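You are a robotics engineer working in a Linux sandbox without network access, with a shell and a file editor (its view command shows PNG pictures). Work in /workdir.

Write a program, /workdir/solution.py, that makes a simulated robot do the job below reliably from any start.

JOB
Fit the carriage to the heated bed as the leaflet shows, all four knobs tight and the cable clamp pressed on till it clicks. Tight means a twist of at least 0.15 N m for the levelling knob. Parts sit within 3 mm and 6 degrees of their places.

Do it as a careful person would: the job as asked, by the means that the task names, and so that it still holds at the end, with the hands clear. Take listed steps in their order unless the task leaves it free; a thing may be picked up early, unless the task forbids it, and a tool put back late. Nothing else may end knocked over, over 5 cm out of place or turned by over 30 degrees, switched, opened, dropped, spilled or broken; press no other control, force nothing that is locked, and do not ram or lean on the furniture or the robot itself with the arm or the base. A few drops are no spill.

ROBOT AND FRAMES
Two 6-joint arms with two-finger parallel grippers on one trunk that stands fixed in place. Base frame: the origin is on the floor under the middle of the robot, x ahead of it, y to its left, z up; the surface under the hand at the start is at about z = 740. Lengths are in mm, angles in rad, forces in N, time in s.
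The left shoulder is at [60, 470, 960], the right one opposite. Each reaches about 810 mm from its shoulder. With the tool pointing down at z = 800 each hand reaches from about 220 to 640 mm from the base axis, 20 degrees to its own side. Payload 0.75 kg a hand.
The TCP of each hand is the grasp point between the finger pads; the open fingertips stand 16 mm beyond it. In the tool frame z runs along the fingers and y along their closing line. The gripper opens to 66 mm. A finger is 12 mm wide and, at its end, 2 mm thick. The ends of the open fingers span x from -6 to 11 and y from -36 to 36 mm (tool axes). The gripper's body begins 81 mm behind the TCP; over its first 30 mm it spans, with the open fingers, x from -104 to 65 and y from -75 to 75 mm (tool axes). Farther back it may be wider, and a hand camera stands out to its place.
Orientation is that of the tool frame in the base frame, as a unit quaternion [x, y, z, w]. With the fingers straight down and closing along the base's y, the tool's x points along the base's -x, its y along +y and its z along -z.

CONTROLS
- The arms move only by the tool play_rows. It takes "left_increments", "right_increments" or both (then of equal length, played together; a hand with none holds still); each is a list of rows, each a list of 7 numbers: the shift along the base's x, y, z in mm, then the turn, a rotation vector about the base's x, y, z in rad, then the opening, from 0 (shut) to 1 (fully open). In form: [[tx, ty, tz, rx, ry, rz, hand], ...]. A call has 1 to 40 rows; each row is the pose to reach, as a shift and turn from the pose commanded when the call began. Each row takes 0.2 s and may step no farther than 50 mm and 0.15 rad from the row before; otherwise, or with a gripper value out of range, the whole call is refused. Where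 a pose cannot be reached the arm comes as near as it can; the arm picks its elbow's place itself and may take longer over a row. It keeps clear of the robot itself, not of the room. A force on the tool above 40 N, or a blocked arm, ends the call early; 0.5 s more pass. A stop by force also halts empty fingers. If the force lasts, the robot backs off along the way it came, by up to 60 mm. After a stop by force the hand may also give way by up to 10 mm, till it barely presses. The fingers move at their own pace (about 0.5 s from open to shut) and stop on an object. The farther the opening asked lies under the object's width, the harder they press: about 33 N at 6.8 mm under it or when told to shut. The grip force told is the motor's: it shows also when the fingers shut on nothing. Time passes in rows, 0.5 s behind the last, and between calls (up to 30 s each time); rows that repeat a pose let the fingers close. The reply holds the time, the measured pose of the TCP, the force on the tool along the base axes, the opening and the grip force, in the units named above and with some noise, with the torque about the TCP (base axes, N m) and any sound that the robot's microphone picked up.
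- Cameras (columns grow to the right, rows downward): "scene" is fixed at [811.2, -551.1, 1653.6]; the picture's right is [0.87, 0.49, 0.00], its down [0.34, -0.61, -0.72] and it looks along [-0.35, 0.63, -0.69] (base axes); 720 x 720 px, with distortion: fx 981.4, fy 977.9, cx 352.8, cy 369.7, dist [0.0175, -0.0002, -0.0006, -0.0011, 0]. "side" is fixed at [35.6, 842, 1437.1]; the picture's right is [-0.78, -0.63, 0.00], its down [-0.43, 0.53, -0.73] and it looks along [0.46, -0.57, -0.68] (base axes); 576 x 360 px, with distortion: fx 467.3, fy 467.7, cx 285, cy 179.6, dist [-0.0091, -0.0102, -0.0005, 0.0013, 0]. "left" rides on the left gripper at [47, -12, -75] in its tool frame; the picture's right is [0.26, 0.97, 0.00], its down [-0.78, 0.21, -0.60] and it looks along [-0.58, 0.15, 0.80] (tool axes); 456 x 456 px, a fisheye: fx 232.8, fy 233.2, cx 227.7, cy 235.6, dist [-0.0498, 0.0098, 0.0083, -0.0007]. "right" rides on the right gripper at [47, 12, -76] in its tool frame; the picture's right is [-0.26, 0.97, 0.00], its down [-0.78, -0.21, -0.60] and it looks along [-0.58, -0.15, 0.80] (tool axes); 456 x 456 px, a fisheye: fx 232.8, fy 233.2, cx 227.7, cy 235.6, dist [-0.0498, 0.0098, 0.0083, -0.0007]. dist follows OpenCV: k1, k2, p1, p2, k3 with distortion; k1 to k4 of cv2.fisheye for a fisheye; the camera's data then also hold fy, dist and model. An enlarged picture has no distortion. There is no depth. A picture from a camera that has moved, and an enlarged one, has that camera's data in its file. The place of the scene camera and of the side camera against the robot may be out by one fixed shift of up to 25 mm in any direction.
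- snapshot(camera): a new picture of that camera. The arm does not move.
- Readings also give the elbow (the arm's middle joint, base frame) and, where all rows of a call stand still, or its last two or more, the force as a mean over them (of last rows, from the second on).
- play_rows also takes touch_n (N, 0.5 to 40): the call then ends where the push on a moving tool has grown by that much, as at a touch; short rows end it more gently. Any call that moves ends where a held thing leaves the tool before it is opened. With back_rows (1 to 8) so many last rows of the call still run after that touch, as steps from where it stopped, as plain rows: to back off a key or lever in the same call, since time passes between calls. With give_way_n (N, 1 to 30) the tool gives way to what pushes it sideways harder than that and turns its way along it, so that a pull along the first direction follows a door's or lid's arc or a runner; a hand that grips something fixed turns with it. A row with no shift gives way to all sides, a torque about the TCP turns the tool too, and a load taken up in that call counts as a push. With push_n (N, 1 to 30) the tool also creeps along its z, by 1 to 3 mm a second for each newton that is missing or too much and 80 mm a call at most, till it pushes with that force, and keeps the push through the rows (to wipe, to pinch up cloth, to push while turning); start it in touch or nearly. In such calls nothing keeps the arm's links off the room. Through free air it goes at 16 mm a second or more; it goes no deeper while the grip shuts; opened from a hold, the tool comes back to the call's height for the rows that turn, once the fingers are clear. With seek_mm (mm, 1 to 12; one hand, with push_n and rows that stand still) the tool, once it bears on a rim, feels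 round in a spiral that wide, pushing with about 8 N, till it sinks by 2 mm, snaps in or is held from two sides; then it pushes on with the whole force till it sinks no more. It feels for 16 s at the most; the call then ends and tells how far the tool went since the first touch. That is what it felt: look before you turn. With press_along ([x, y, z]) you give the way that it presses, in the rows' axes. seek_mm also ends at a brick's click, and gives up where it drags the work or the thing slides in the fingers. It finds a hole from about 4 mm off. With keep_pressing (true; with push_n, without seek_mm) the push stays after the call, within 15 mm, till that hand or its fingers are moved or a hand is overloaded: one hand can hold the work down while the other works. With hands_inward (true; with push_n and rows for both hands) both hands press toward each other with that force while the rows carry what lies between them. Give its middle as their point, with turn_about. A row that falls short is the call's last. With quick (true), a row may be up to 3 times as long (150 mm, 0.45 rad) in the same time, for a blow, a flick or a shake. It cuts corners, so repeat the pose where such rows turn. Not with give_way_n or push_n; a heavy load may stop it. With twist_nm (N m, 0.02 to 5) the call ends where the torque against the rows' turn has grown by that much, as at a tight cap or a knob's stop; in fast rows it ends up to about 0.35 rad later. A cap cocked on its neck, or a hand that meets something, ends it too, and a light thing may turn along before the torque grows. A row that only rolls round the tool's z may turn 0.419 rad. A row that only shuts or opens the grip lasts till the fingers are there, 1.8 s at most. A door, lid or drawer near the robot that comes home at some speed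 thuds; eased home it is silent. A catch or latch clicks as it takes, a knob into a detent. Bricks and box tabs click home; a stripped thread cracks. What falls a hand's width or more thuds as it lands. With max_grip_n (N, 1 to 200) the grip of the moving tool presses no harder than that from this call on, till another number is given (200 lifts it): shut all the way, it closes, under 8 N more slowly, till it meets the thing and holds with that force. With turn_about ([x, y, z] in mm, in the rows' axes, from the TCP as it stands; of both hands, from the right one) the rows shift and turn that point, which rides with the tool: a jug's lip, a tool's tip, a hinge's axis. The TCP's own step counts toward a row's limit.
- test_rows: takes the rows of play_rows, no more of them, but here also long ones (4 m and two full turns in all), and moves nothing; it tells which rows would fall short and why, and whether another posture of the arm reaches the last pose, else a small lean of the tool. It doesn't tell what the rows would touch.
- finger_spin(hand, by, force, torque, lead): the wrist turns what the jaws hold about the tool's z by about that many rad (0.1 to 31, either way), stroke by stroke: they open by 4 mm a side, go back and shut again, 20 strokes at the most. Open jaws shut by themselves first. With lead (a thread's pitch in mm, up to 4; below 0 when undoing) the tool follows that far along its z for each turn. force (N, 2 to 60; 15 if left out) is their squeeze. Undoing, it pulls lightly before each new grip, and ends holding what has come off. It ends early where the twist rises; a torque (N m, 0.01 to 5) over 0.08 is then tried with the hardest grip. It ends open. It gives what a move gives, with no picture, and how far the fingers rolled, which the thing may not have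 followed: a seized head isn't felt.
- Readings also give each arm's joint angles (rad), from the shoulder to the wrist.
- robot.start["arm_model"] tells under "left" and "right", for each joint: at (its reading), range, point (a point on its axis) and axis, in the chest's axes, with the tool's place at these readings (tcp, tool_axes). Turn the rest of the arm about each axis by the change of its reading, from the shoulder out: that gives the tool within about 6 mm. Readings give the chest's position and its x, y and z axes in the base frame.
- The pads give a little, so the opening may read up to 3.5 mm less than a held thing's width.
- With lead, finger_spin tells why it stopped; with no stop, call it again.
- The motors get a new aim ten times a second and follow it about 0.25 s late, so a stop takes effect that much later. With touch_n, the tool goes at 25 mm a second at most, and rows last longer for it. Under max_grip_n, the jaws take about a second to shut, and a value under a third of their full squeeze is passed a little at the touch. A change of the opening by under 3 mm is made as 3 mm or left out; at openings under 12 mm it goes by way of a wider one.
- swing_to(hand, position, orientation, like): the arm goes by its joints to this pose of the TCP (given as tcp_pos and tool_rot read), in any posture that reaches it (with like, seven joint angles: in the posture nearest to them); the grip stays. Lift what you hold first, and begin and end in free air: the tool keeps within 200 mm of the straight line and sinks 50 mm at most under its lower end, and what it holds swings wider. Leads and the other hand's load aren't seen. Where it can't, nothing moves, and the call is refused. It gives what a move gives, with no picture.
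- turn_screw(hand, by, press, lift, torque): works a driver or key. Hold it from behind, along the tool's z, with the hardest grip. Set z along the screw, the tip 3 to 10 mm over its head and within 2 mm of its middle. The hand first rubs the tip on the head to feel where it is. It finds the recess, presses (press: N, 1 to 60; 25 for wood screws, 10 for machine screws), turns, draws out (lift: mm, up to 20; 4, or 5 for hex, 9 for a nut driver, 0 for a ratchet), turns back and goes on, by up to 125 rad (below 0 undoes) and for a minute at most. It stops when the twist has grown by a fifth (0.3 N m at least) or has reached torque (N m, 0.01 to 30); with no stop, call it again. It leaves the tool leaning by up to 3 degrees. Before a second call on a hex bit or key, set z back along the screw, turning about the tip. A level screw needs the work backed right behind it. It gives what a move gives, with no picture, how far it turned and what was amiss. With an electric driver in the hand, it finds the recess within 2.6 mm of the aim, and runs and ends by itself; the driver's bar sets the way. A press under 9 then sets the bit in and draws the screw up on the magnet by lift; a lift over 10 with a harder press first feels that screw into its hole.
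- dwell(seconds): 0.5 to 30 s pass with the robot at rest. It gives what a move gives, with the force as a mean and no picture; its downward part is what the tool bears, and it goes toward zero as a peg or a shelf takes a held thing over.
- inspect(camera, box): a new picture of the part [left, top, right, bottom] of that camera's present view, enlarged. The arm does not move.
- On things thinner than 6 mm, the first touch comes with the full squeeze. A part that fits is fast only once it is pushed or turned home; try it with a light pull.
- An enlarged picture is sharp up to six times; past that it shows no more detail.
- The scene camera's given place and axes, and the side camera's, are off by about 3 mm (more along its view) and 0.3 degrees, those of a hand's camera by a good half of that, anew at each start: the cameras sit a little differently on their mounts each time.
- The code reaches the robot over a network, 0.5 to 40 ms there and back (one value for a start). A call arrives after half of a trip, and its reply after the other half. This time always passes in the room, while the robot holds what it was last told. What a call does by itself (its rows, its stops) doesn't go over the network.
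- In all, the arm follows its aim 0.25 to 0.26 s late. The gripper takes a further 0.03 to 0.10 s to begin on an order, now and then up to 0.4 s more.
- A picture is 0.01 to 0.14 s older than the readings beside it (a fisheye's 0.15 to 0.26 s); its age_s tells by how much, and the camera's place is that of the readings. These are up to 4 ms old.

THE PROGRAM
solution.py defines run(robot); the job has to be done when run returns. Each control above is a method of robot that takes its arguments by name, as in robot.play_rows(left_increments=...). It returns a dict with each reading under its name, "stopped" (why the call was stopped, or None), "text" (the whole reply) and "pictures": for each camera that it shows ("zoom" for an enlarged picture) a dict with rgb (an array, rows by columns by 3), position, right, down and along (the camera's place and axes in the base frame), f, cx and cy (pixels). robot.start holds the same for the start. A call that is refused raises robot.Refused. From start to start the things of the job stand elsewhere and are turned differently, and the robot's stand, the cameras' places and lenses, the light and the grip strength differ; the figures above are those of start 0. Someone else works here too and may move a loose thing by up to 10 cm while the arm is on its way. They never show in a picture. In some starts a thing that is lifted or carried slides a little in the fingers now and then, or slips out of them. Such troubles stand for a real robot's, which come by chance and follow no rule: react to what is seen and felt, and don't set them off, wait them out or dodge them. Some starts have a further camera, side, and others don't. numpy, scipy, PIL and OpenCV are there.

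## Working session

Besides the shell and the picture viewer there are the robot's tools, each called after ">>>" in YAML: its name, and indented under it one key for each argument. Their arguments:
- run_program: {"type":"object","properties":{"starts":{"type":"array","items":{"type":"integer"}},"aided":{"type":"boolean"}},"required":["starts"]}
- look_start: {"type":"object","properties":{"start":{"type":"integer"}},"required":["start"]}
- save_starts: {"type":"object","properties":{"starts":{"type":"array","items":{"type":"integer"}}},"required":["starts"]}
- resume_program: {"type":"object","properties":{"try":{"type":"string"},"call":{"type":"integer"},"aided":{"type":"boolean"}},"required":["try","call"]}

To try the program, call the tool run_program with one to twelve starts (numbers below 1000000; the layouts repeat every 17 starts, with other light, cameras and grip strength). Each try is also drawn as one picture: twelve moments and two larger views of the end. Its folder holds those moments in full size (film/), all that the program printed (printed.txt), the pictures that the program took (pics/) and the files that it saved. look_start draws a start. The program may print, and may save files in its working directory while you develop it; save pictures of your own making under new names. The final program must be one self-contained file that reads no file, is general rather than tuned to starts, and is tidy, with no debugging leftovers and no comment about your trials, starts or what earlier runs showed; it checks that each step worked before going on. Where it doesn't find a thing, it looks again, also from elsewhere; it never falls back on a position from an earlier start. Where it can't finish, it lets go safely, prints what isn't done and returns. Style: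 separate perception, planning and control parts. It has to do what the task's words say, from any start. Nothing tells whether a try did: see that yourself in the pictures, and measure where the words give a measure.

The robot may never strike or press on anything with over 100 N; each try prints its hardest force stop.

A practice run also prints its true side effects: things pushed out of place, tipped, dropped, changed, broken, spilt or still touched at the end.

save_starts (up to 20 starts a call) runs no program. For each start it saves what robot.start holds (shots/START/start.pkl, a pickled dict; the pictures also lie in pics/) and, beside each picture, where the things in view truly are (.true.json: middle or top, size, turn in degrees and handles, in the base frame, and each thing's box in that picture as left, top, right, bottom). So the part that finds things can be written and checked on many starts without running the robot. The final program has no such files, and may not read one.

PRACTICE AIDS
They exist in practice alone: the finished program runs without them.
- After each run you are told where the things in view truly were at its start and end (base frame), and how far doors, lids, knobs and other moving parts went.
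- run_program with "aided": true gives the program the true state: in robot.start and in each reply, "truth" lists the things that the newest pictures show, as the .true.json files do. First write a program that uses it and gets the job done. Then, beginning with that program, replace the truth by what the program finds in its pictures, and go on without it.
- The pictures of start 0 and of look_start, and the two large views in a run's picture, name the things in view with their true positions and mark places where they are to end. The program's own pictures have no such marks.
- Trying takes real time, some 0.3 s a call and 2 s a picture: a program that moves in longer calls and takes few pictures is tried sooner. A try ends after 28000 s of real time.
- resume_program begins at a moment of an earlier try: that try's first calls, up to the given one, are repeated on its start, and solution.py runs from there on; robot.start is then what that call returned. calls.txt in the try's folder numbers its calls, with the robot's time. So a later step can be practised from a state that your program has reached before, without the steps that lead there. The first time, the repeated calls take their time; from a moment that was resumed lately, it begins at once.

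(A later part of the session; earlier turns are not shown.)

View /workdir/v/scenes_b.png

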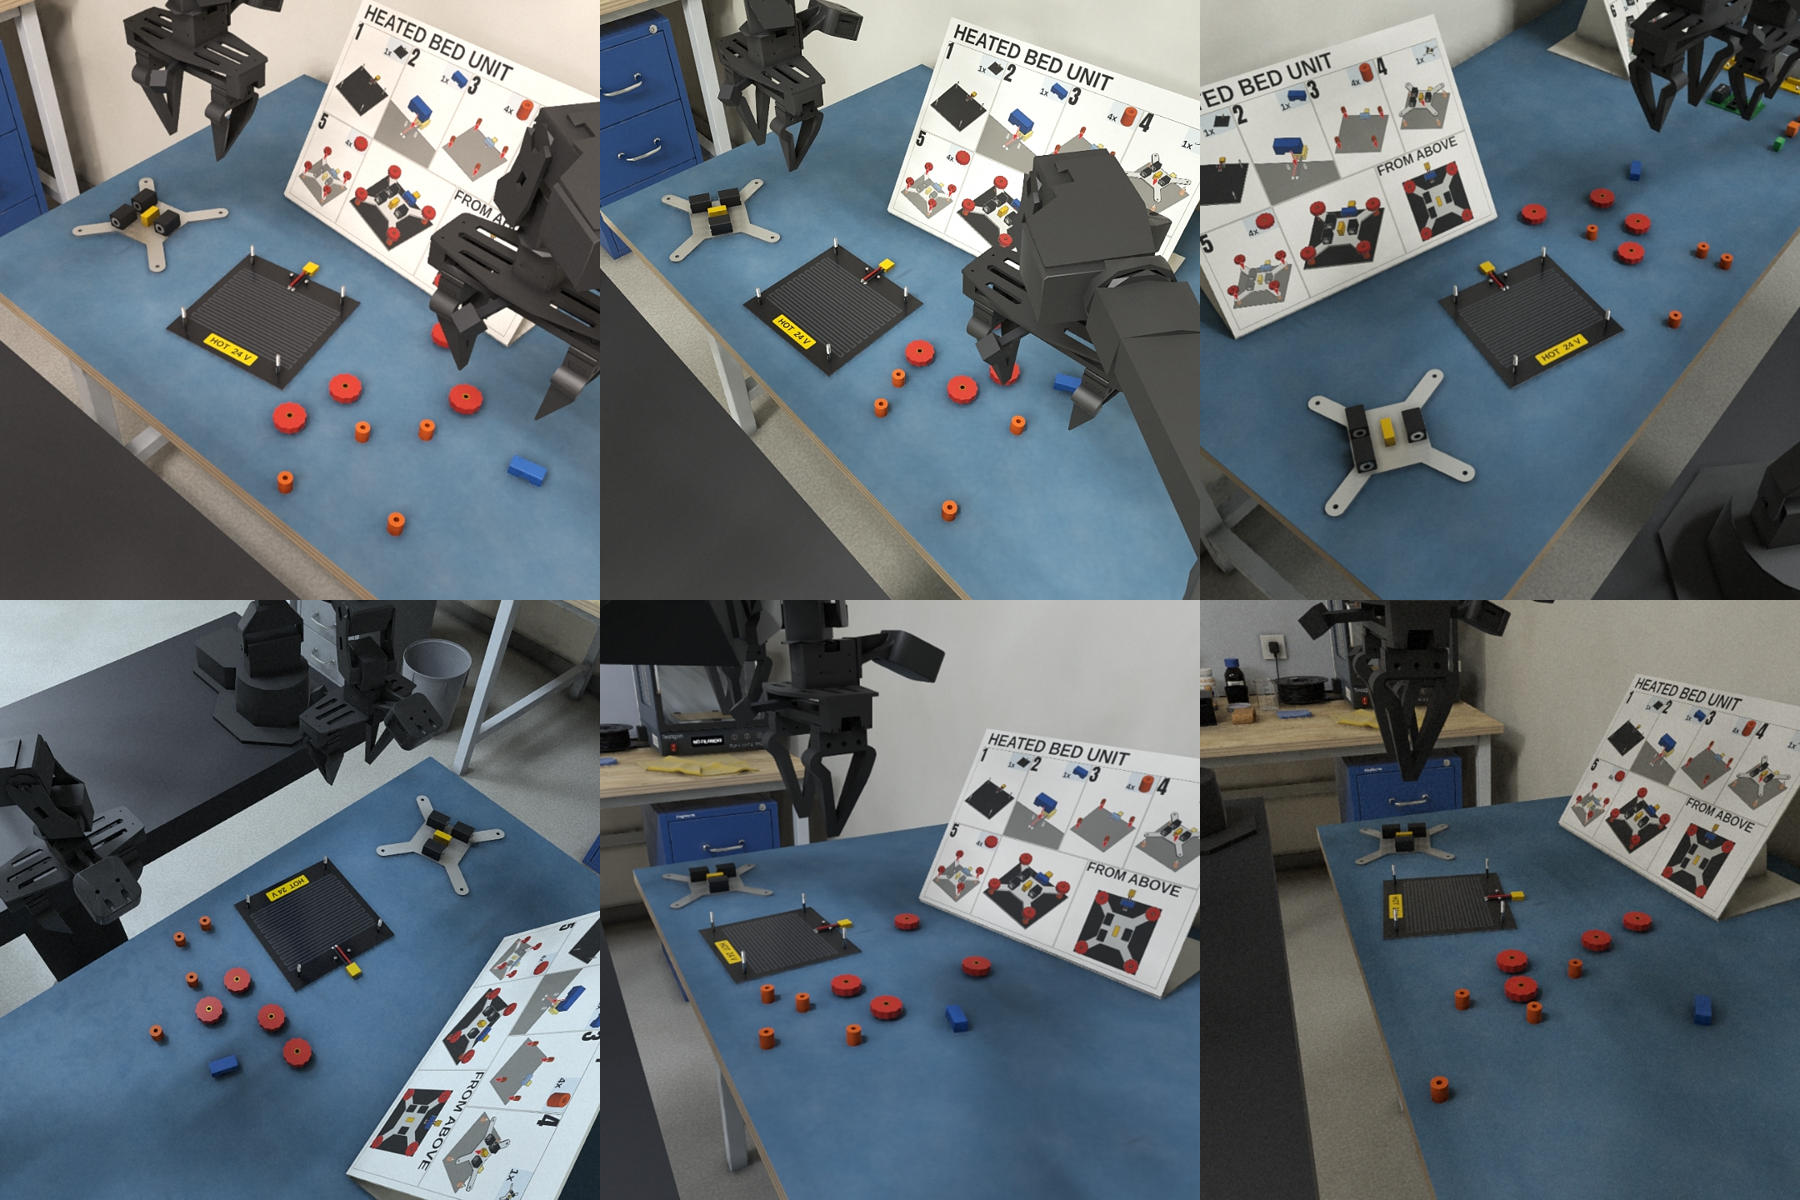

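View /workdir/v/scenes_c.png

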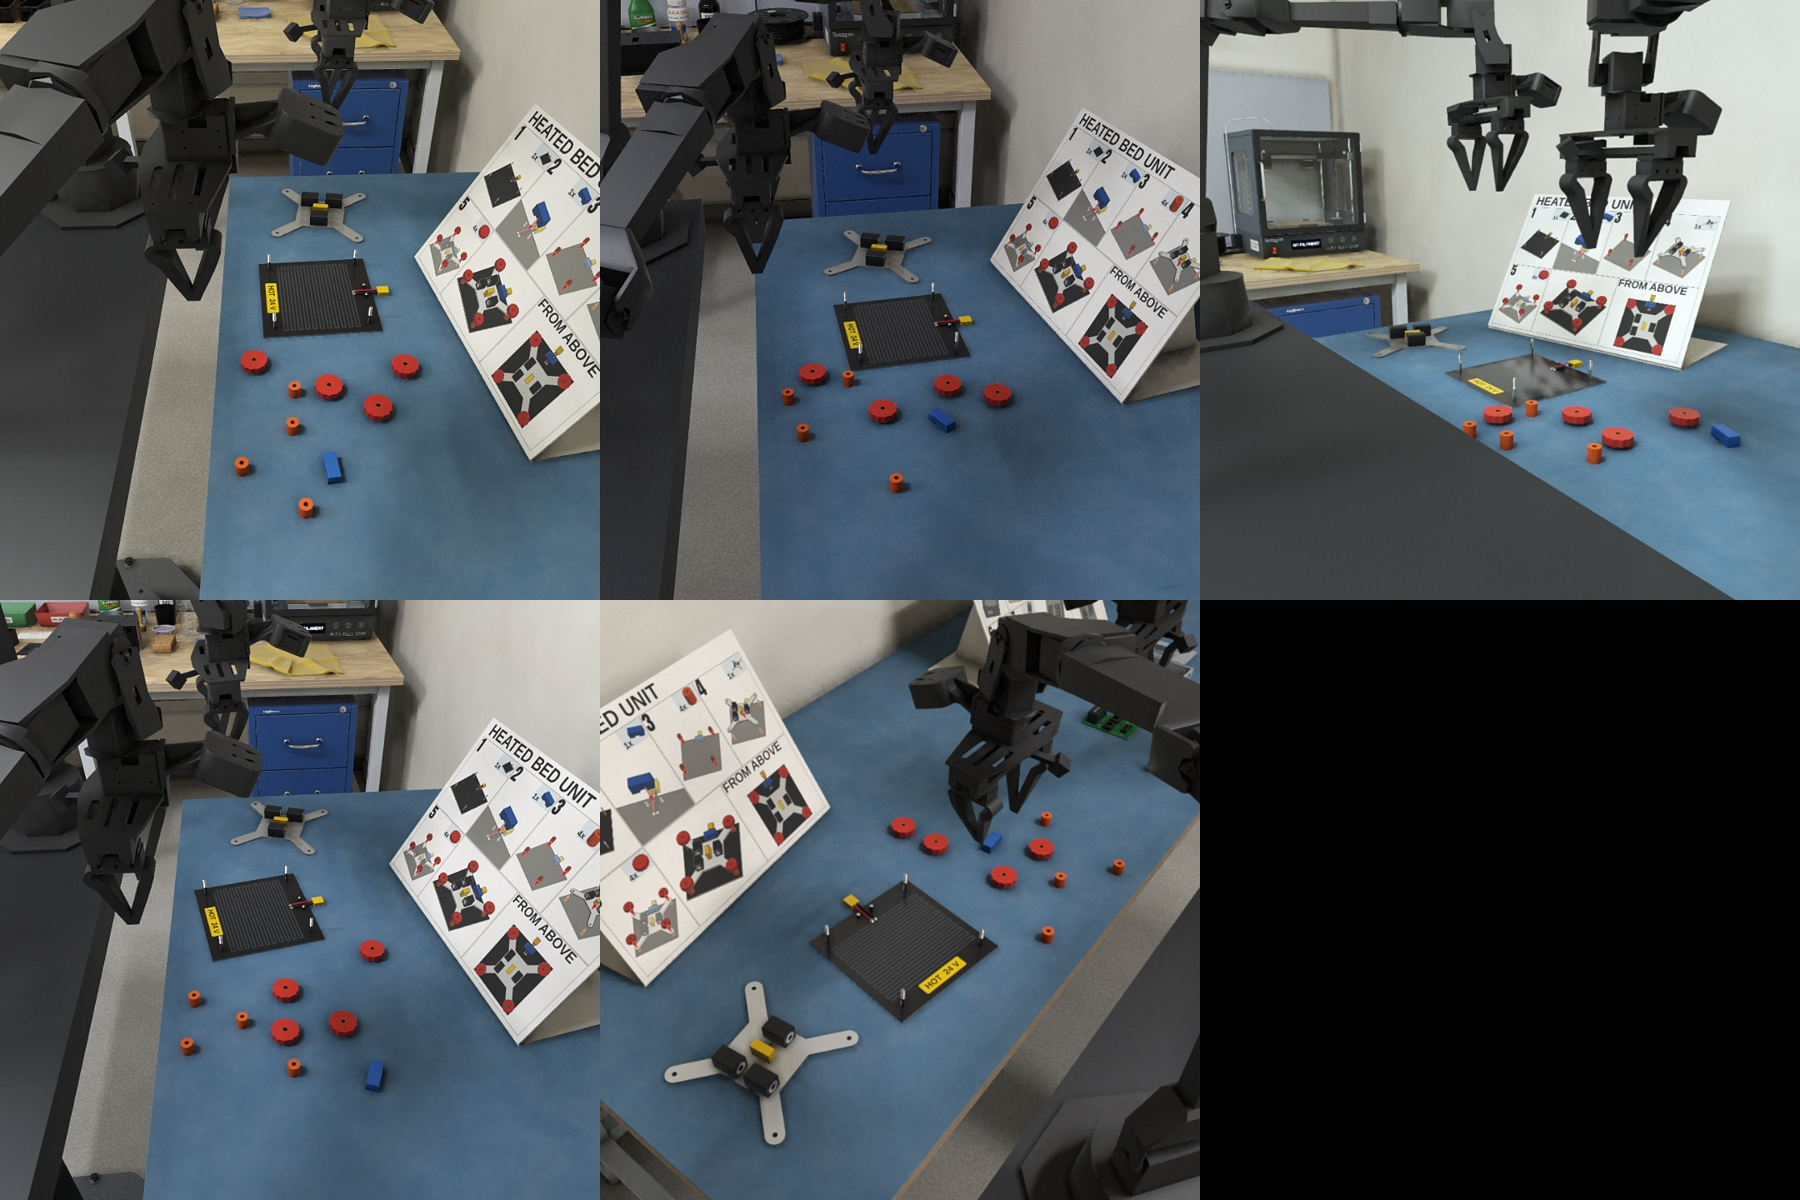

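```bash
cd /workdir; cat > solution.py <<'E'
import numpy as np, time
def run(robot):
    print([a for a in dir(robot) if not a.startswith('_')])
    for b in ([0,20,360,380],[20,80,180,240],[110,50,270,210],[200,20,360,180],[10,230,170,390],[100,200,260,360],[200,150,360,310],[270,280,490,500],[310,290,400,380],[110,420,350,660],[420,200,660,400]):
        r=robot.inspect(camera='scene',box=b)
        p=r['pictures']['zoom']
        print(r['clock'] if 'clock' in r else None,{k:(v if k!='rgb' else v.shape) for k,v in p.items()})
    print(r['text'])
    print(r.keys())
    r=robot.inspect(camera='left',box=[150,150,300,300])
    print({k:(v if k!='rgb' else v.shape) for k,v in r['pictures']['zoom'].items()})
    print(r.get('truth'))
    r=robot.snapshot(camera='left')
    print(r['text']); print(r.keys())
E
```

```text
(no output)
```

>>> run_program:
  starts: [8]
  aided: true

```text
start 8: the program ran to its end; ended at 0 s after 13 calls; force stops 0; side effects: none; picture: runs/002_start8/film.png
truly, at the start (base frame, mm): heated bed middle [480.0, 286.0, 758.0], turned -109.0 degrees; bed carriage middle [480.0, 548.0, 752.0], turned -125.0 degrees; silicone spacer middle [310.0, 183.0, 749.0], turned -118.0 degrees; silicone spacer middle [492.0, 103.0, 749.0], turned -87.0 degrees; silicone spacer middle [308.0, 38.0, 749.0], turned -109.0 degrees; silicone spacer middle [345.0, 37.0, 749.0], turned -99.0 degrees; cable clamp middle [523.0, -73.0, 747.0], turned -63.0 degrees; levelling knob middle [424.0, 106.0, 747.0], turned -84.0 degrees; levelling knob middle [450.0, 43.0, 747.0], turned -99.0 degrees; levelling knob middle [585.0, 121.0, 747.0], turned -66.0 degrees; levelling knob middle [525.0, 24.0, 747.0], turned -92.0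 degrees; terminal block middle [370.0, -280.0, 750.0], turned -90.0 degrees; plug-in relay middle [370.0, -335.0, 751.0], turned -90.0 degrees; plug-in relay middle [370.0, -390.0, 751.0], turned -90.0 degrees; main board middle [490.0, -370.0, 752.0], turned -90.0 degrees
truly, at the end (base frame, mm): heated bed middle [480.0, 286.0, 758.0], turned -109.0 degrees; bed carriage middle [480.0, 548.0, 752.0], turned -125.0 degrees; silicone spacer middle [310.0, 183.0, 749.0], turned -118.0 degrees; silicone spacer middle [492.0, 103.0, 749.0], turned -87.0 degrees; silicone spacer middle [308.0, 38.0, 749.0], turned -109.0 degrees; silicone spacer middle [345.0, 37.0, 749.0], turned -99.0 degrees; cable clamp middle [523.0, -73.0, 747.0], turned -63.0 degrees; levelling knob middle [424.0, 106.0, 747.0], turned -84.0 degrees; levelling knob middle [450.0, 43.0, 747.0], turned -99.0 degrees; levelling knob middle [585.0, 121.0, 747.0], turned -66.0 degrees; levelling knob middle [525.0, 24.0, 747.0], turned -92.0 degrees; terminal block middle [370.0, -280.0, 750.0], turned -90.0 degrees; plug-in relay middle [370.0, -335.0, 751.0], turned -90.0 degrees; plug-in relay middle [370.0, -390.0, 751.0], turned -90.0 degrees; main board middle [490.0, -370.0, 752.0], turned -90.0 degrees
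'truth', 'pictures'])
{'position': array([ 304.3,  215.5, 1153. ]), 'right': array([-0.2563,  0.9666,  0.0111]), 'down': array([0.7822, 0.2006, 0.5899]), 'along': array([ 0.5678,  0.1599, -0.8074]), 'f': 641.5, 'cx': 236.9, 'cy': 262.6, 'age_s': 0.224, 'rgb': (456, 456, 3)}
[{'name': 'heated bed', 'centre': [480.0, 286.0, 758.0], 'size': [180.0, 206.0, 36.0], 'yaw': -109.0, 'tilt': 0, 'foot_top_z': [740.0, 776.0]}, {'name': 'bed carriage', 'centre': [480.0, 548.0, 752.0], 'size': [166.0, 166.0, 25.0], 'yaw': -125.0, 'tilt': 0, 'foot_top_z': [740.0, 765.0]}, {'name': 'silicone spacer', 'centre': [310.0, 183.0, 749.0], 'size': [16.0, 16.0, 18.0], 'yaw': -118.0, 'tilt': 0, 'foot_top_z': [740.0, 758.0]}, {'name': 'silicone spacer', 'centre': [492.0, 103.0, 749.0], 'size': [16.0, 16.0, 18.0], 'yaw': -87.0, 'tilt': 0, 'foot_top_z': [740.0, 758.0]}, {'name': 'silicone spacer', 'centre': [308.0, 38.0, 749.0], 'size': [16.0, 16.0, 18.0], 'yaw': -109.0, 'tilt': 0, 'foot_top_z': [740.0, 758.0]}, {'name': 'silicone spacer', 'centre': [345.0, 37.0, 749.0], 'size': [16.0, 16.0, 18.0], 'yaw': -99.0, 'tilt': 0, 'foot_top_z': [740.0, 758.0]}, {'name': 'cable clamp', 'centre': [523.0, -73.0, 747.0], 'size': [36.0, 16.0, 14.0], 'yaw': -63.0, 'tilt': 0, 'foot_top_z': [740.0, 754.0]}, {'name': 'levelling knob', 'centre': [424.0, 106.0, 747.0], 'size': [37.0, 37.0, 14.0], 'yaw': -84.0, 'tilt': 0, 'foot_top_z': [740.0, 754.0]}, {'name': 'levelling knob', 'centre': [450.0, 43.0, 747.0], 'size': [37.0, 37.0, 14.0], 'yaw': -99.0, 'tilt': 0, 'foot_top_z': [740.0, 754.0]}, {'name': 'levelling knob', 'centre': [585.0, 121.0, 747.0], 'size': [37.0, 37.0, 14.0], 'yaw': -66.0, 'tilt': 0, 'foot_top_z': [740.0, 754.0]}, {'name': 'levelling knob', 'centre': [525.0, 24.0, 747.0], 'size': [37.0, 37.0, 14.0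], 'yaw': -92.0, 'tilt': 0, 'foot_top_z': [740.0, 754.0]}, {'name': 'terminal block', 'centre': [370.0, -280.0, 750.0], 'size': [16.0, 12.0, 21.0], 'yaw': -90.0, 'tilt': 0, 'foot_top_z': [740.0, 761.0]}, {'name': 'plug-in relay', 'centre': [370.0, -335.0, 751.0], 'size': [19.0, 15.0, 23.0], 'yaw': -90.0, 'tilt': 0, 'foot_top_z': [740.0, 763.0]}, {'name': 'plug-in relay', 'centre': [370.0, -390.0, 751.0], 'size': [19.0, 15.0, 23.0], 'yaw': -90.0, 'tilt': 0, 'foot_top_z': [740.0, 763.0]}, {'name': 'main board', 'centre': [490.0, -370.0, 752.0], 'size': [58.0, 92.0, 24.0], 'yaw': -90.0, 'tilt': 0, 'foot_top_z': [740.0, 764.0]}]
taken
dict_keys(['stopped', 'text', 'taken', 'truth', 'pictures'])
```

```bash
cd /workdir; ls runs/002_start8 runs/002_start8/pics; head -c 2500 runs/002_start8/printed.txt; cat runs/002_start8/calls.txt; cat > m.py <<'E'
import sys
from PIL import Image
out=sys.argv[1]; cols=int(sys.argv[2]); s=int(sys.argv[3]); fs=sys.argv[4:]
rows=(len(fs)+cols-1)//cols
W=Image.new('RGB',(cols*s,rows*s))
for k,f in enumerate(fs):
    im=Image.open(f).convert('RGB'); r=s/max(im.size); im=im.resize((int(im.size[0]*r),int(im.size[1]*r)),Image.LANCZOS)
    W.paste(im,((k%cols)*s,(k//cols)*s))
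W.save(out)
E
python3 m.py v/a.png 3 600 $(ls runs/002_start8/pics/*zoom*.png | sed -n 2,7p); python3 m.py v/b.png 2 720 $(ls runs/002_start8/pics/*zoom*.png | sed -n 8,11p)
```

```text
runs/002_start8:
calls.txt
film
film.png
pics
printed.txt
solution.py

runs/002_start8/pics:
000_left.json
000_left.png
000_right.json
000_right.png
000_scene.json
000_scene.png
000_side.json
000_side.png
001_zoom.json
001_zoom.png
002_zoom.json
002_zoom.png
003_zoom.json
003_zoom.png
004_zoom.json
004_zoom.png
005_zoom.json
005_zoom.png
006_zoom.json
006_zoom.png
007_zoom.json
007_zoom.png
008_zoom.json
008_zoom.png
009_zoom.json
009_zoom.png
010_zoom.json
010_zoom.png
011_zoom.json
011_zoom.png
012_zoom.json
012_zoom.png
013_left.json
013_left.png
['Refused', 'start']
None {'position': array([  75.3,  872.4, 1493.1]), 'right': array([-0.7848, -0.6197,  0.    ]), 'down': array([-0.4466,  0.5655, -0.6934]), 'along': array([ 0.4297, -0.5442, -0.7206]), 'f': 1818.2, 'cx': 703.8, 'cy': 699.2, 'age_s': 0.028, 'rgb': (720, 720, 3)}
None {'position': array([  75.3,  872.4, 1493.1]), 'right': array([-0.7848, -0.6197,  0.    ]), 'down': array([-0.4466,  0.5655, -0.6934]), 'along': array([ 0.4297, -0.5442, -0.7206]), 'f': 4090.3, 'cx': 1492.1, 'cy': 1302.7, 'age_s': 0.025, 'rgb': (720, 720, 3)}
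None {'position': array([  75.3,  872.4, 1493.1]), 'right': array([-0.7848, -0.6197,  0.    ]), 'down': array([-0.4466,  0.5655, -0.6934]), 'along': array([ 0.4297, -0.5442, -0.7206]), 'f': 4092.3, 'cx': 1089.8, 'cy': 1438.8, 'age_s': 0.045, 'rgb': (720, 720, 3)}
None {'position': array([  75.3,  872.4, 1493.1]), 'right': array([-0.7848, -0.6197,  0.    ]), 'down': array([-0.4466,  0.5655, -0.6934]), 'along': array([ 0.4297, -0.5442, -0.7206]), 'f': 4096.6, 'cx': 686.6, 'cy': 1575.5, 'age_s': 0.041, 'rgb': (720, 720, 3)}
None {'position': array([  75.3,  872.4, 1493.1]), 'right': array([-0.7848, -0.6197,  0.    ]), 'down': array([-0.4466,  0.5655, -0.6934]), 'along': array([ 0.4297, -0.5442, -0.7206]), 'f': 4086.0, 'cx': 1536.7, 'cy': 628.3, 'age_s': 0.038, 'rgb': (720, 720, 3)}
None {'position': array([  75.3,  872.4, 1493.1]), 'right': array([-0.7848, -0.6197,  0.    ]), 'down': array([-0.4466,  0.5655, -0.6934]), 'along': array([ 0.4297, -0.5442, -0.7206]), 'f': 4083.9, 'cx': 1134.1, 'cy': 763.5, 'age_s': 0.025, 'rgb': (720, 720, 3)}
None {'position': array([  75.3,  872.4, 1493.1]), 'right': array([-0.7848, -0.6197,  0.    ]), 'down': array([-0.4466,  0.5655, -0.6934]), 'along': array([ 0.4297, -0.5442, -0.7206]), 'f': 4086.0, 'cx': 686.6, 'cy': 988.9, 'age_s': 0.045, 'rgb': (720, 720, 3)}
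None {'position': array([  75.3,  872.4, 1493.1]), 'right': array([-0.7848, -0.6197,  0.    ]), 'down': array([-0.4466,  0.5655, -0.6934]), 'along': array([ 0.4297, -0.5442, -0.7206]), 'f': 2967.0, 'cx': 271.0, 'cy': 293.4, 'age_s': 0.031, 'rgb': (720, 720, 3)}
None {'position': array([  75.3,  872.4, 1493.1]), 'right': array([-0.7848, -0.6197,  0.    ]), 'down': array([-0.4466,  0.5655, -0.6934]), 'along': array([ 0.4297, -0.5442, -0.7206]), 'f': 7252.7, 'cx': 342.4, 'cy': 637.3, 'age_s': 0.028, 'rgb': (720, 720, 3)}
None {'position': array([  75.3,  872.4, 1493.1]), 'right': array([-0.7848, -0.6197,  0.    ]), 'down': array([-0.1 0.1 s inspect
2 0.1 s inspect
3 0.1 s inspect
4 0.1 s inspect
5 0.2 s inspect
6 0.2 s inspect
7 0.2 s inspect
8 0.2 s inspect
9 0.2 s inspect
10 0.3 s inspect
11 0.3 s inspect
12 0.3 s inspect
13 0.3 s snapshot
```

View /workdir/v/a.png

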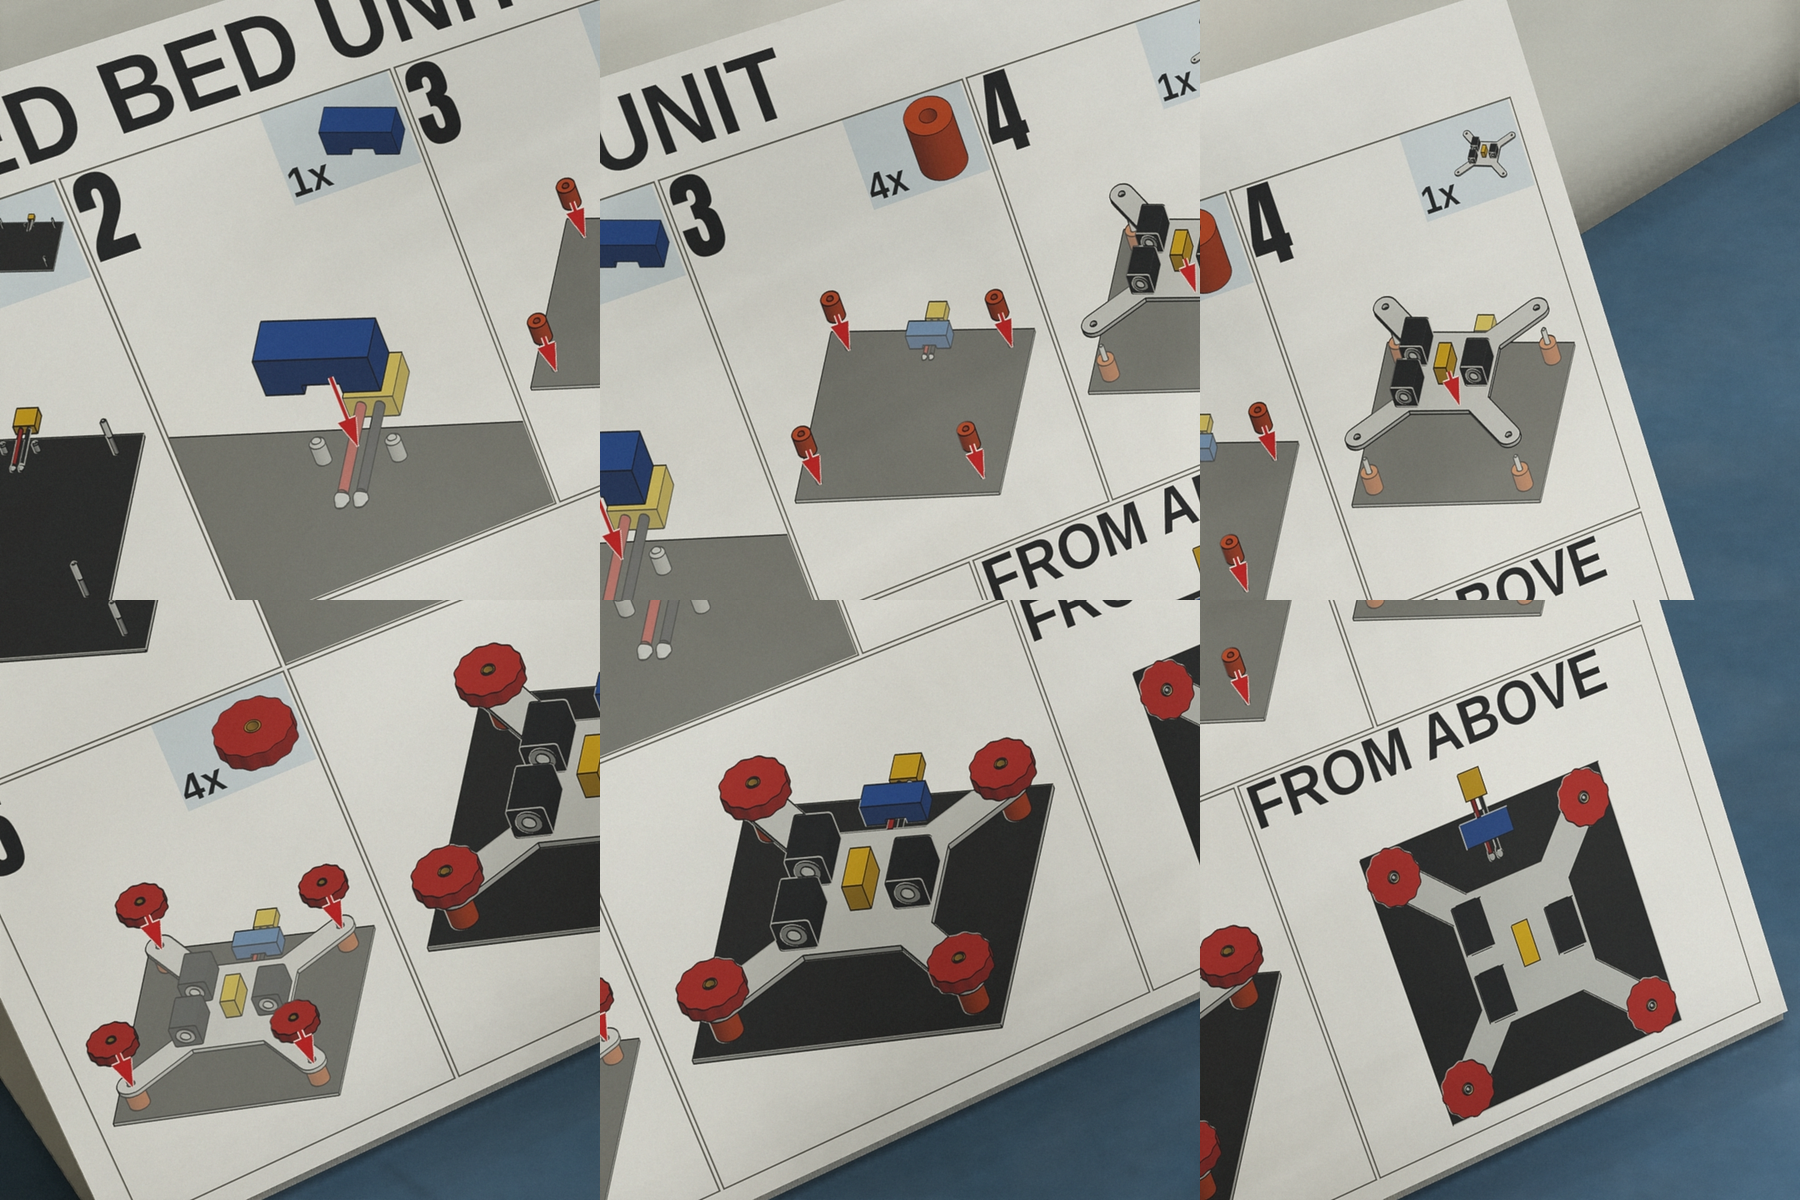

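View /workdir/v/b.png

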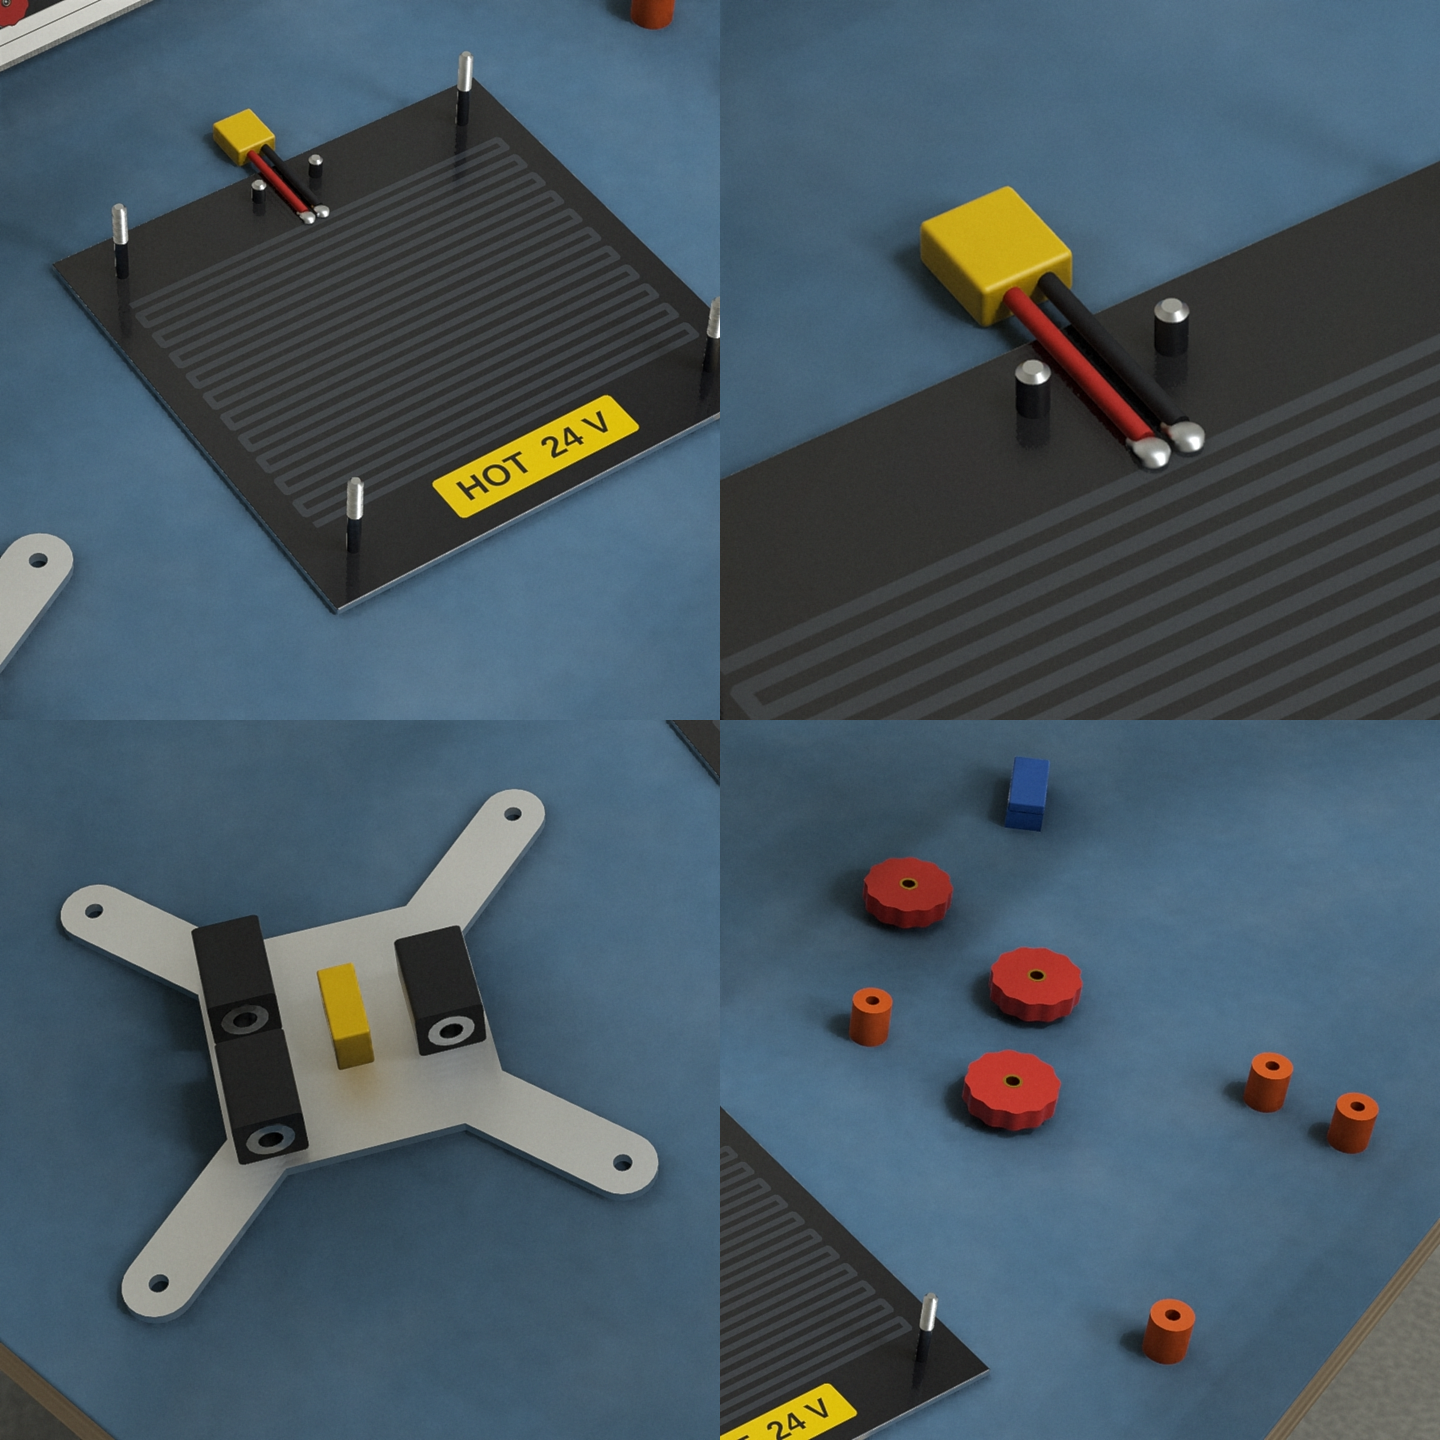

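```bash
cd /workdir; cat > solution.py <<'E'
import numpy as np, time
from scipy.spatial.transform import Rotation as Rot
np.set_printoptions(precision=2,suppress=True,linewidth=200)
DOWN=np.diag([-1.,1,-1])
def run(robot):
    st={'r':robot.start}
    T={t['name']:t for t in robot.start['truth']}
    def pose(h='left'):
        r=st['r']; return np.array(r[h+'_tcp_pos']),Rot.from_quat(r[h+'_tool_rot']).as_matrix()
    def rows(d,rv,op,h='left',hold=0,step=40,**kw):
        n=int(max(1,np.ceil(np.linalg.norm(d)/step),np.ceil(np.linalg.norm(rv)/0.13)))
        R=[list(np.array(d)*k/n)+list(np.array(rv)*k/n)+[op] for k in range(1,n+1)]
        R+=[R[-1]]*hold
        st['r']=robot.play_rows(**{h+'_increments':R},**kw); return st['r']
    def goto(p,R,op,it=2):
        for i in range(it):
            p0,R0=pose()
            r=rows(np.array(p)-p0,Rot.from_matrix(R@R0.T).as_rotvec(),op)
            p0,R0=pose()
            print('goto',np.array(p),'err',p0-p,np.degrees(Rot.from_matrix(R0@R.T).as_rotvec()),np.array(r['left_ft_force']),r['clock'],r['stopped'],list(r['pictures']))
    b=np.array(T['heated bed']['centre'])
    goto([b[0]-20,b[1],900],DOWN,1,3)
    print(st['r']['text'])
    robot.snapshot(camera='left')
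    goto([b[0]-20,b[1],830],DOWN,1,3)
    robot.snapshot(camera='left')
    goto([b[0]-88,b[1]-75,810],DOWN,0.25,3)
    robot.snapshot(camera='left')
    robot.inspect(camera='left',box=[150,150,310,310])
    for ax in range(3):
        for s in [.5]*6+[-.5]*8+[2,-2,2]:
            d=np.zeros(3); d[ax]=s
            p0,R0=pose(); r=rows(d,np.zeros(3),0.25); p1,R1=pose()
            print(ax,s,p1-p0,np.degrees(Rot.from_matrix(R1@R0.T).as_rotvec()),np.array(r['left_ft_force']),r['clock'])
    goto([b[0]+62,b[1]+75,810],DOWN,0.0,3)
    robot.snapshot(camera='left')
    c=np.array(T['bed carriage']['centre'])
    goto([c[0],c[1],840],DOWN,0.5,3)
    robot.snapshot(camera='left')
    goto([400,100,840],DOWN,0.5,3)
    robot.snapshot(camera='left')
    goto([400,100,950],DOWN,1,3)
    robot.snapshot(camera='left')
E
```

```text
(no output)
```

>>> run_program:
  starts: [4]
  aided: true

```text
start 4: the program ran to its end; ended at 57 s after 80 calls; force stops 0; side effects: none; picture: runs/003_start4/film.png
truly, at the start (base frame, mm): heated bed middle [456.0, 311.0, 758.0], turned -88.0 degrees; bed carriage middle [420.0, 532.0, 752.0], turned -95.0 degrees; silicone spacer middle [342.0, 135.0, 749.0], turned -110.0 degrees; silicone spacer middle [386.0, 85.0, 749.0], turned -102.0 degrees; silicone spacer middle [314.0, 52.0, 749.0], turned -105.0 degrees; silicone spacer middle [379.0, -49.0, 749.0], turned -78.0 degrees; cable clamp middle [463.0, -22.0, 747.0], turned -76.0 degrees; levelling knob middle [438.0, 138.0, 747.0], turned -92.0 degrees; levelling knob middle [457.0, 63.0, 747.0], turned -87.0 degrees; levelling knob middle [531.0, 146.0, 747.0], turned -114.0 degrees; levelling knob middle [526.0, 42.0, 747.0], turned -91.0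 degrees; leaflet middle [744.0, 220.0, 873.0], turned -83.0 degrees; terminal block middle [370.0, -280.0, 750.0], turned -90.0 degrees; plug-in relay middle [370.0, -335.0, 751.0], turned -90.0 degrees; plug-in relay middle [370.0, -390.0, 751.0], turned -90.0 degrees
truly, at the end (base frame, mm): heated bed middle [456.0, 311.0, 758.0], turned -88.0 degrees; bed carriage middle [420.0, 532.0, 752.0], turned -95.0 degrees; silicone spacer middle [342.0, 135.0, 749.0], turned -110.0 degrees; silicone spacer middle [386.0, 85.0, 749.0], turned -102.0 degrees; silicone spacer middle [314.0, 52.0, 749.0], turned -105.0 degrees; silicone spacer middle [379.0, -49.0, 749.0], turned -78.0 degrees; cable clamp middle [463.0, -22.0, 747.0], turned -76.0 degrees; levelling knob middle [438.0, 138.0, 747.0], turned -92.0 degrees; levelling knob middle [457.0, 63.0, 747.0], turned -87.0 degrees; levelling knob middle [531.0, 146.0, 747.0], turned -114.0 degrees; levelling knob middle [526.0, 42.0, 747.0], turned -91.0 degrees; terminal block middle [370.0, -280.0, 750.0], turned -90.0 degrees; leaflet middle [744.0, 220.0, 873.0], turned -83.0 degrees; plug-in relay middle [370.0, -335.0, 751.0], turned -90.0 degrees; plug-in relay middle [370.0, -390.0, 751.0], turned -90.0 degrees
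.5 [-0.1  0.   0.1] [0. 0. 0.] [ 3.4 -2.  -1.9] 26.7
1 -0.5 [0. 0. 0.] [0. 0. 0.] [ 4.6 -1.8 -1.3] 27.4
1 -0.5 [0. 0. 0.] [0. 0. 0.] [-0.2  1.4 -1.6] 28.1
1 -0.5 [ 0.  -0.1  0.1] [0. 0. 0.] [ 0.5  1.2 -1.4] 28.8
1 -0.5 [-0.8 -0.9  0. ] [-0.    0.   -0.11] [-0.4  2.1 -2.5] 29.5
1 2 [0.1 0.  0.1] [0. 0. 0.] [ 1.5 -2.6 -3.6] 30.3
1 -2 [ 0.  -0.1  0.1] [0. 0. 0.] [-1.4  3.2 -3.1] 31.0
1 2 [0. 0. 0.] [0. 0. 0.] [ 1.5 -2.  -1.4] 31.7
2 0.5 [0.1 0.  0. ] [ 0.   -0.11 -0.  ] [ 1.1 -0.2 -3.6] 32.4
2 0.5 [0.  0.  0.1] [ 0.   -0.    0.11] [ 2.3 -0.9 -2.5] 33.1
2 0.5 [-0.1  0.1  0.1] [-0.    0.11  0.  ] [ 0.8 -1.9 -4.3] 33.8
2 0.5 [0.1 0.1 0. ] [0. 0. 0.] [ 0.9 -1.7 -4.6] 34.5
2 0.5 [0.  0.  0.1] [0. 0. 0.] [ 1.4 -2.1 -4.2] 35.2
2 0.5 [-0.3  0.2 -0.2] [0.11 0.11 0.  ] [ 1.6 -1.9 -5.1] 36.0
2 -0.5 [0.  0.  0.1] [0. 0. 0.] [-0.2 -0.8 -3.4] 36.7
2 -0.5 [0.1 0.  0.1] [0. 0. 0.] [ 0.4 -1.6 -2.4] 37.4
2 -0.5 [ 0.1 -0.1  0.1] [0. 0. 0.] [ 0.4 -0.7 -2.2] 38.1
2 -0.5 [0.  0.1 0. ] [0. 0. 0.] [ 4.8 -4.5 -1.2] 38.8
2 -0.5 [ 0.3 -0.3  0. ] [-0.11 -0.11 -0.  ] [ 5.3 -3.3  0. ] 39.5
2 -0.5 [0.  0.1 0. ] [0. 0. 0.] [ 2.1 -2.  -0.6] 40.2
2 -0.5 [0.1 0.3 0.2] [0. 0. 0.] [ 2.1 -1.6 -0.6] 40.9
2 -0.5 [ 0.2 -0.2  0. ] [-0.11 -0.11 -0.  ] [ 1.2 -2.   0.9] 41.6
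2 2 [0.1 0.  0. ] [0. 0. 0.] [-0.7  0.3 -3.6] 42.4
2 -2 [0.  0.  0.1] [0. 0. 0.] [ 0.7 -0.9 -0.1] 43.1
2 2 [0.1 0.1 0. ] [0. 0. 0.] [-1.1 -0.4 -1.9] 43.8
goto [518. 386. 810.] err [ 0.1 -3.2  3.6] [-0.46 -0.34 -0.46] [-13.7   2.4   1.2] 45.5 None []
goto [518. 386. 810.] err [ 0.8 -0.1  1.3] [-0.57  0.    0.11] [-7.8  0.8  3.6] 46.2 None []
goto [518. 386. 810.] err [0.7 2.6 0.1] [0.23 0.   0.23] [-10.3   3.6   2. ] 46.9 None []
goto [420. 532. 840.] err [-1.6 -5.1 -8.8] [-0.46  1.72  0.  ] [13.8  1.4 -3.6] 48.4 None []
goto [420. 532. 840.] err [-0.8  0.2 -0.6] [-0.34 -0.11  0.11] [12.7  1.1 -5. ] 49.1 None []
goto [420. 532. 840.] err [-1.4  2.3 -0.4] [ 0.11 -0.23  0.11] [ 4.9  1.5 -6.7] 49.9 None []
goto [400 100 840] err [4.2 5.6 4.8] [ 1.03 -1.6  -0.23] [-10.7  12.6   0.1] 52.6 None []
goto [400 100 840] err [ 0.7 -0.6  0.8] [0.11 0.11 0.  ] [-10.1  10.7   0.6] 53.3 None []
goto [400 100 840] err [ 0.3 -1.   0.8] [0.   0.11 0.  ] [-0.6  0.4  2.9] 54.0 None []
goto [400 100 950] err [ -2.5   1.  -19.4] [1.6  1.49 0.11] [ 1.  -0.3 -7.1] 55.1 None []
goto [400 100 950] err [ 0.4 -1.5 -0.6] [ 0.11  0.   -0.23] [ 0.8 -1.  -6.7] 55.8 None []
goto [400 100 950] err [ 0.8 -1.8  3.9] [-0.34 -0.34 -0.23] [ 14.2 -16.6   2. ] 56.5 None []
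```

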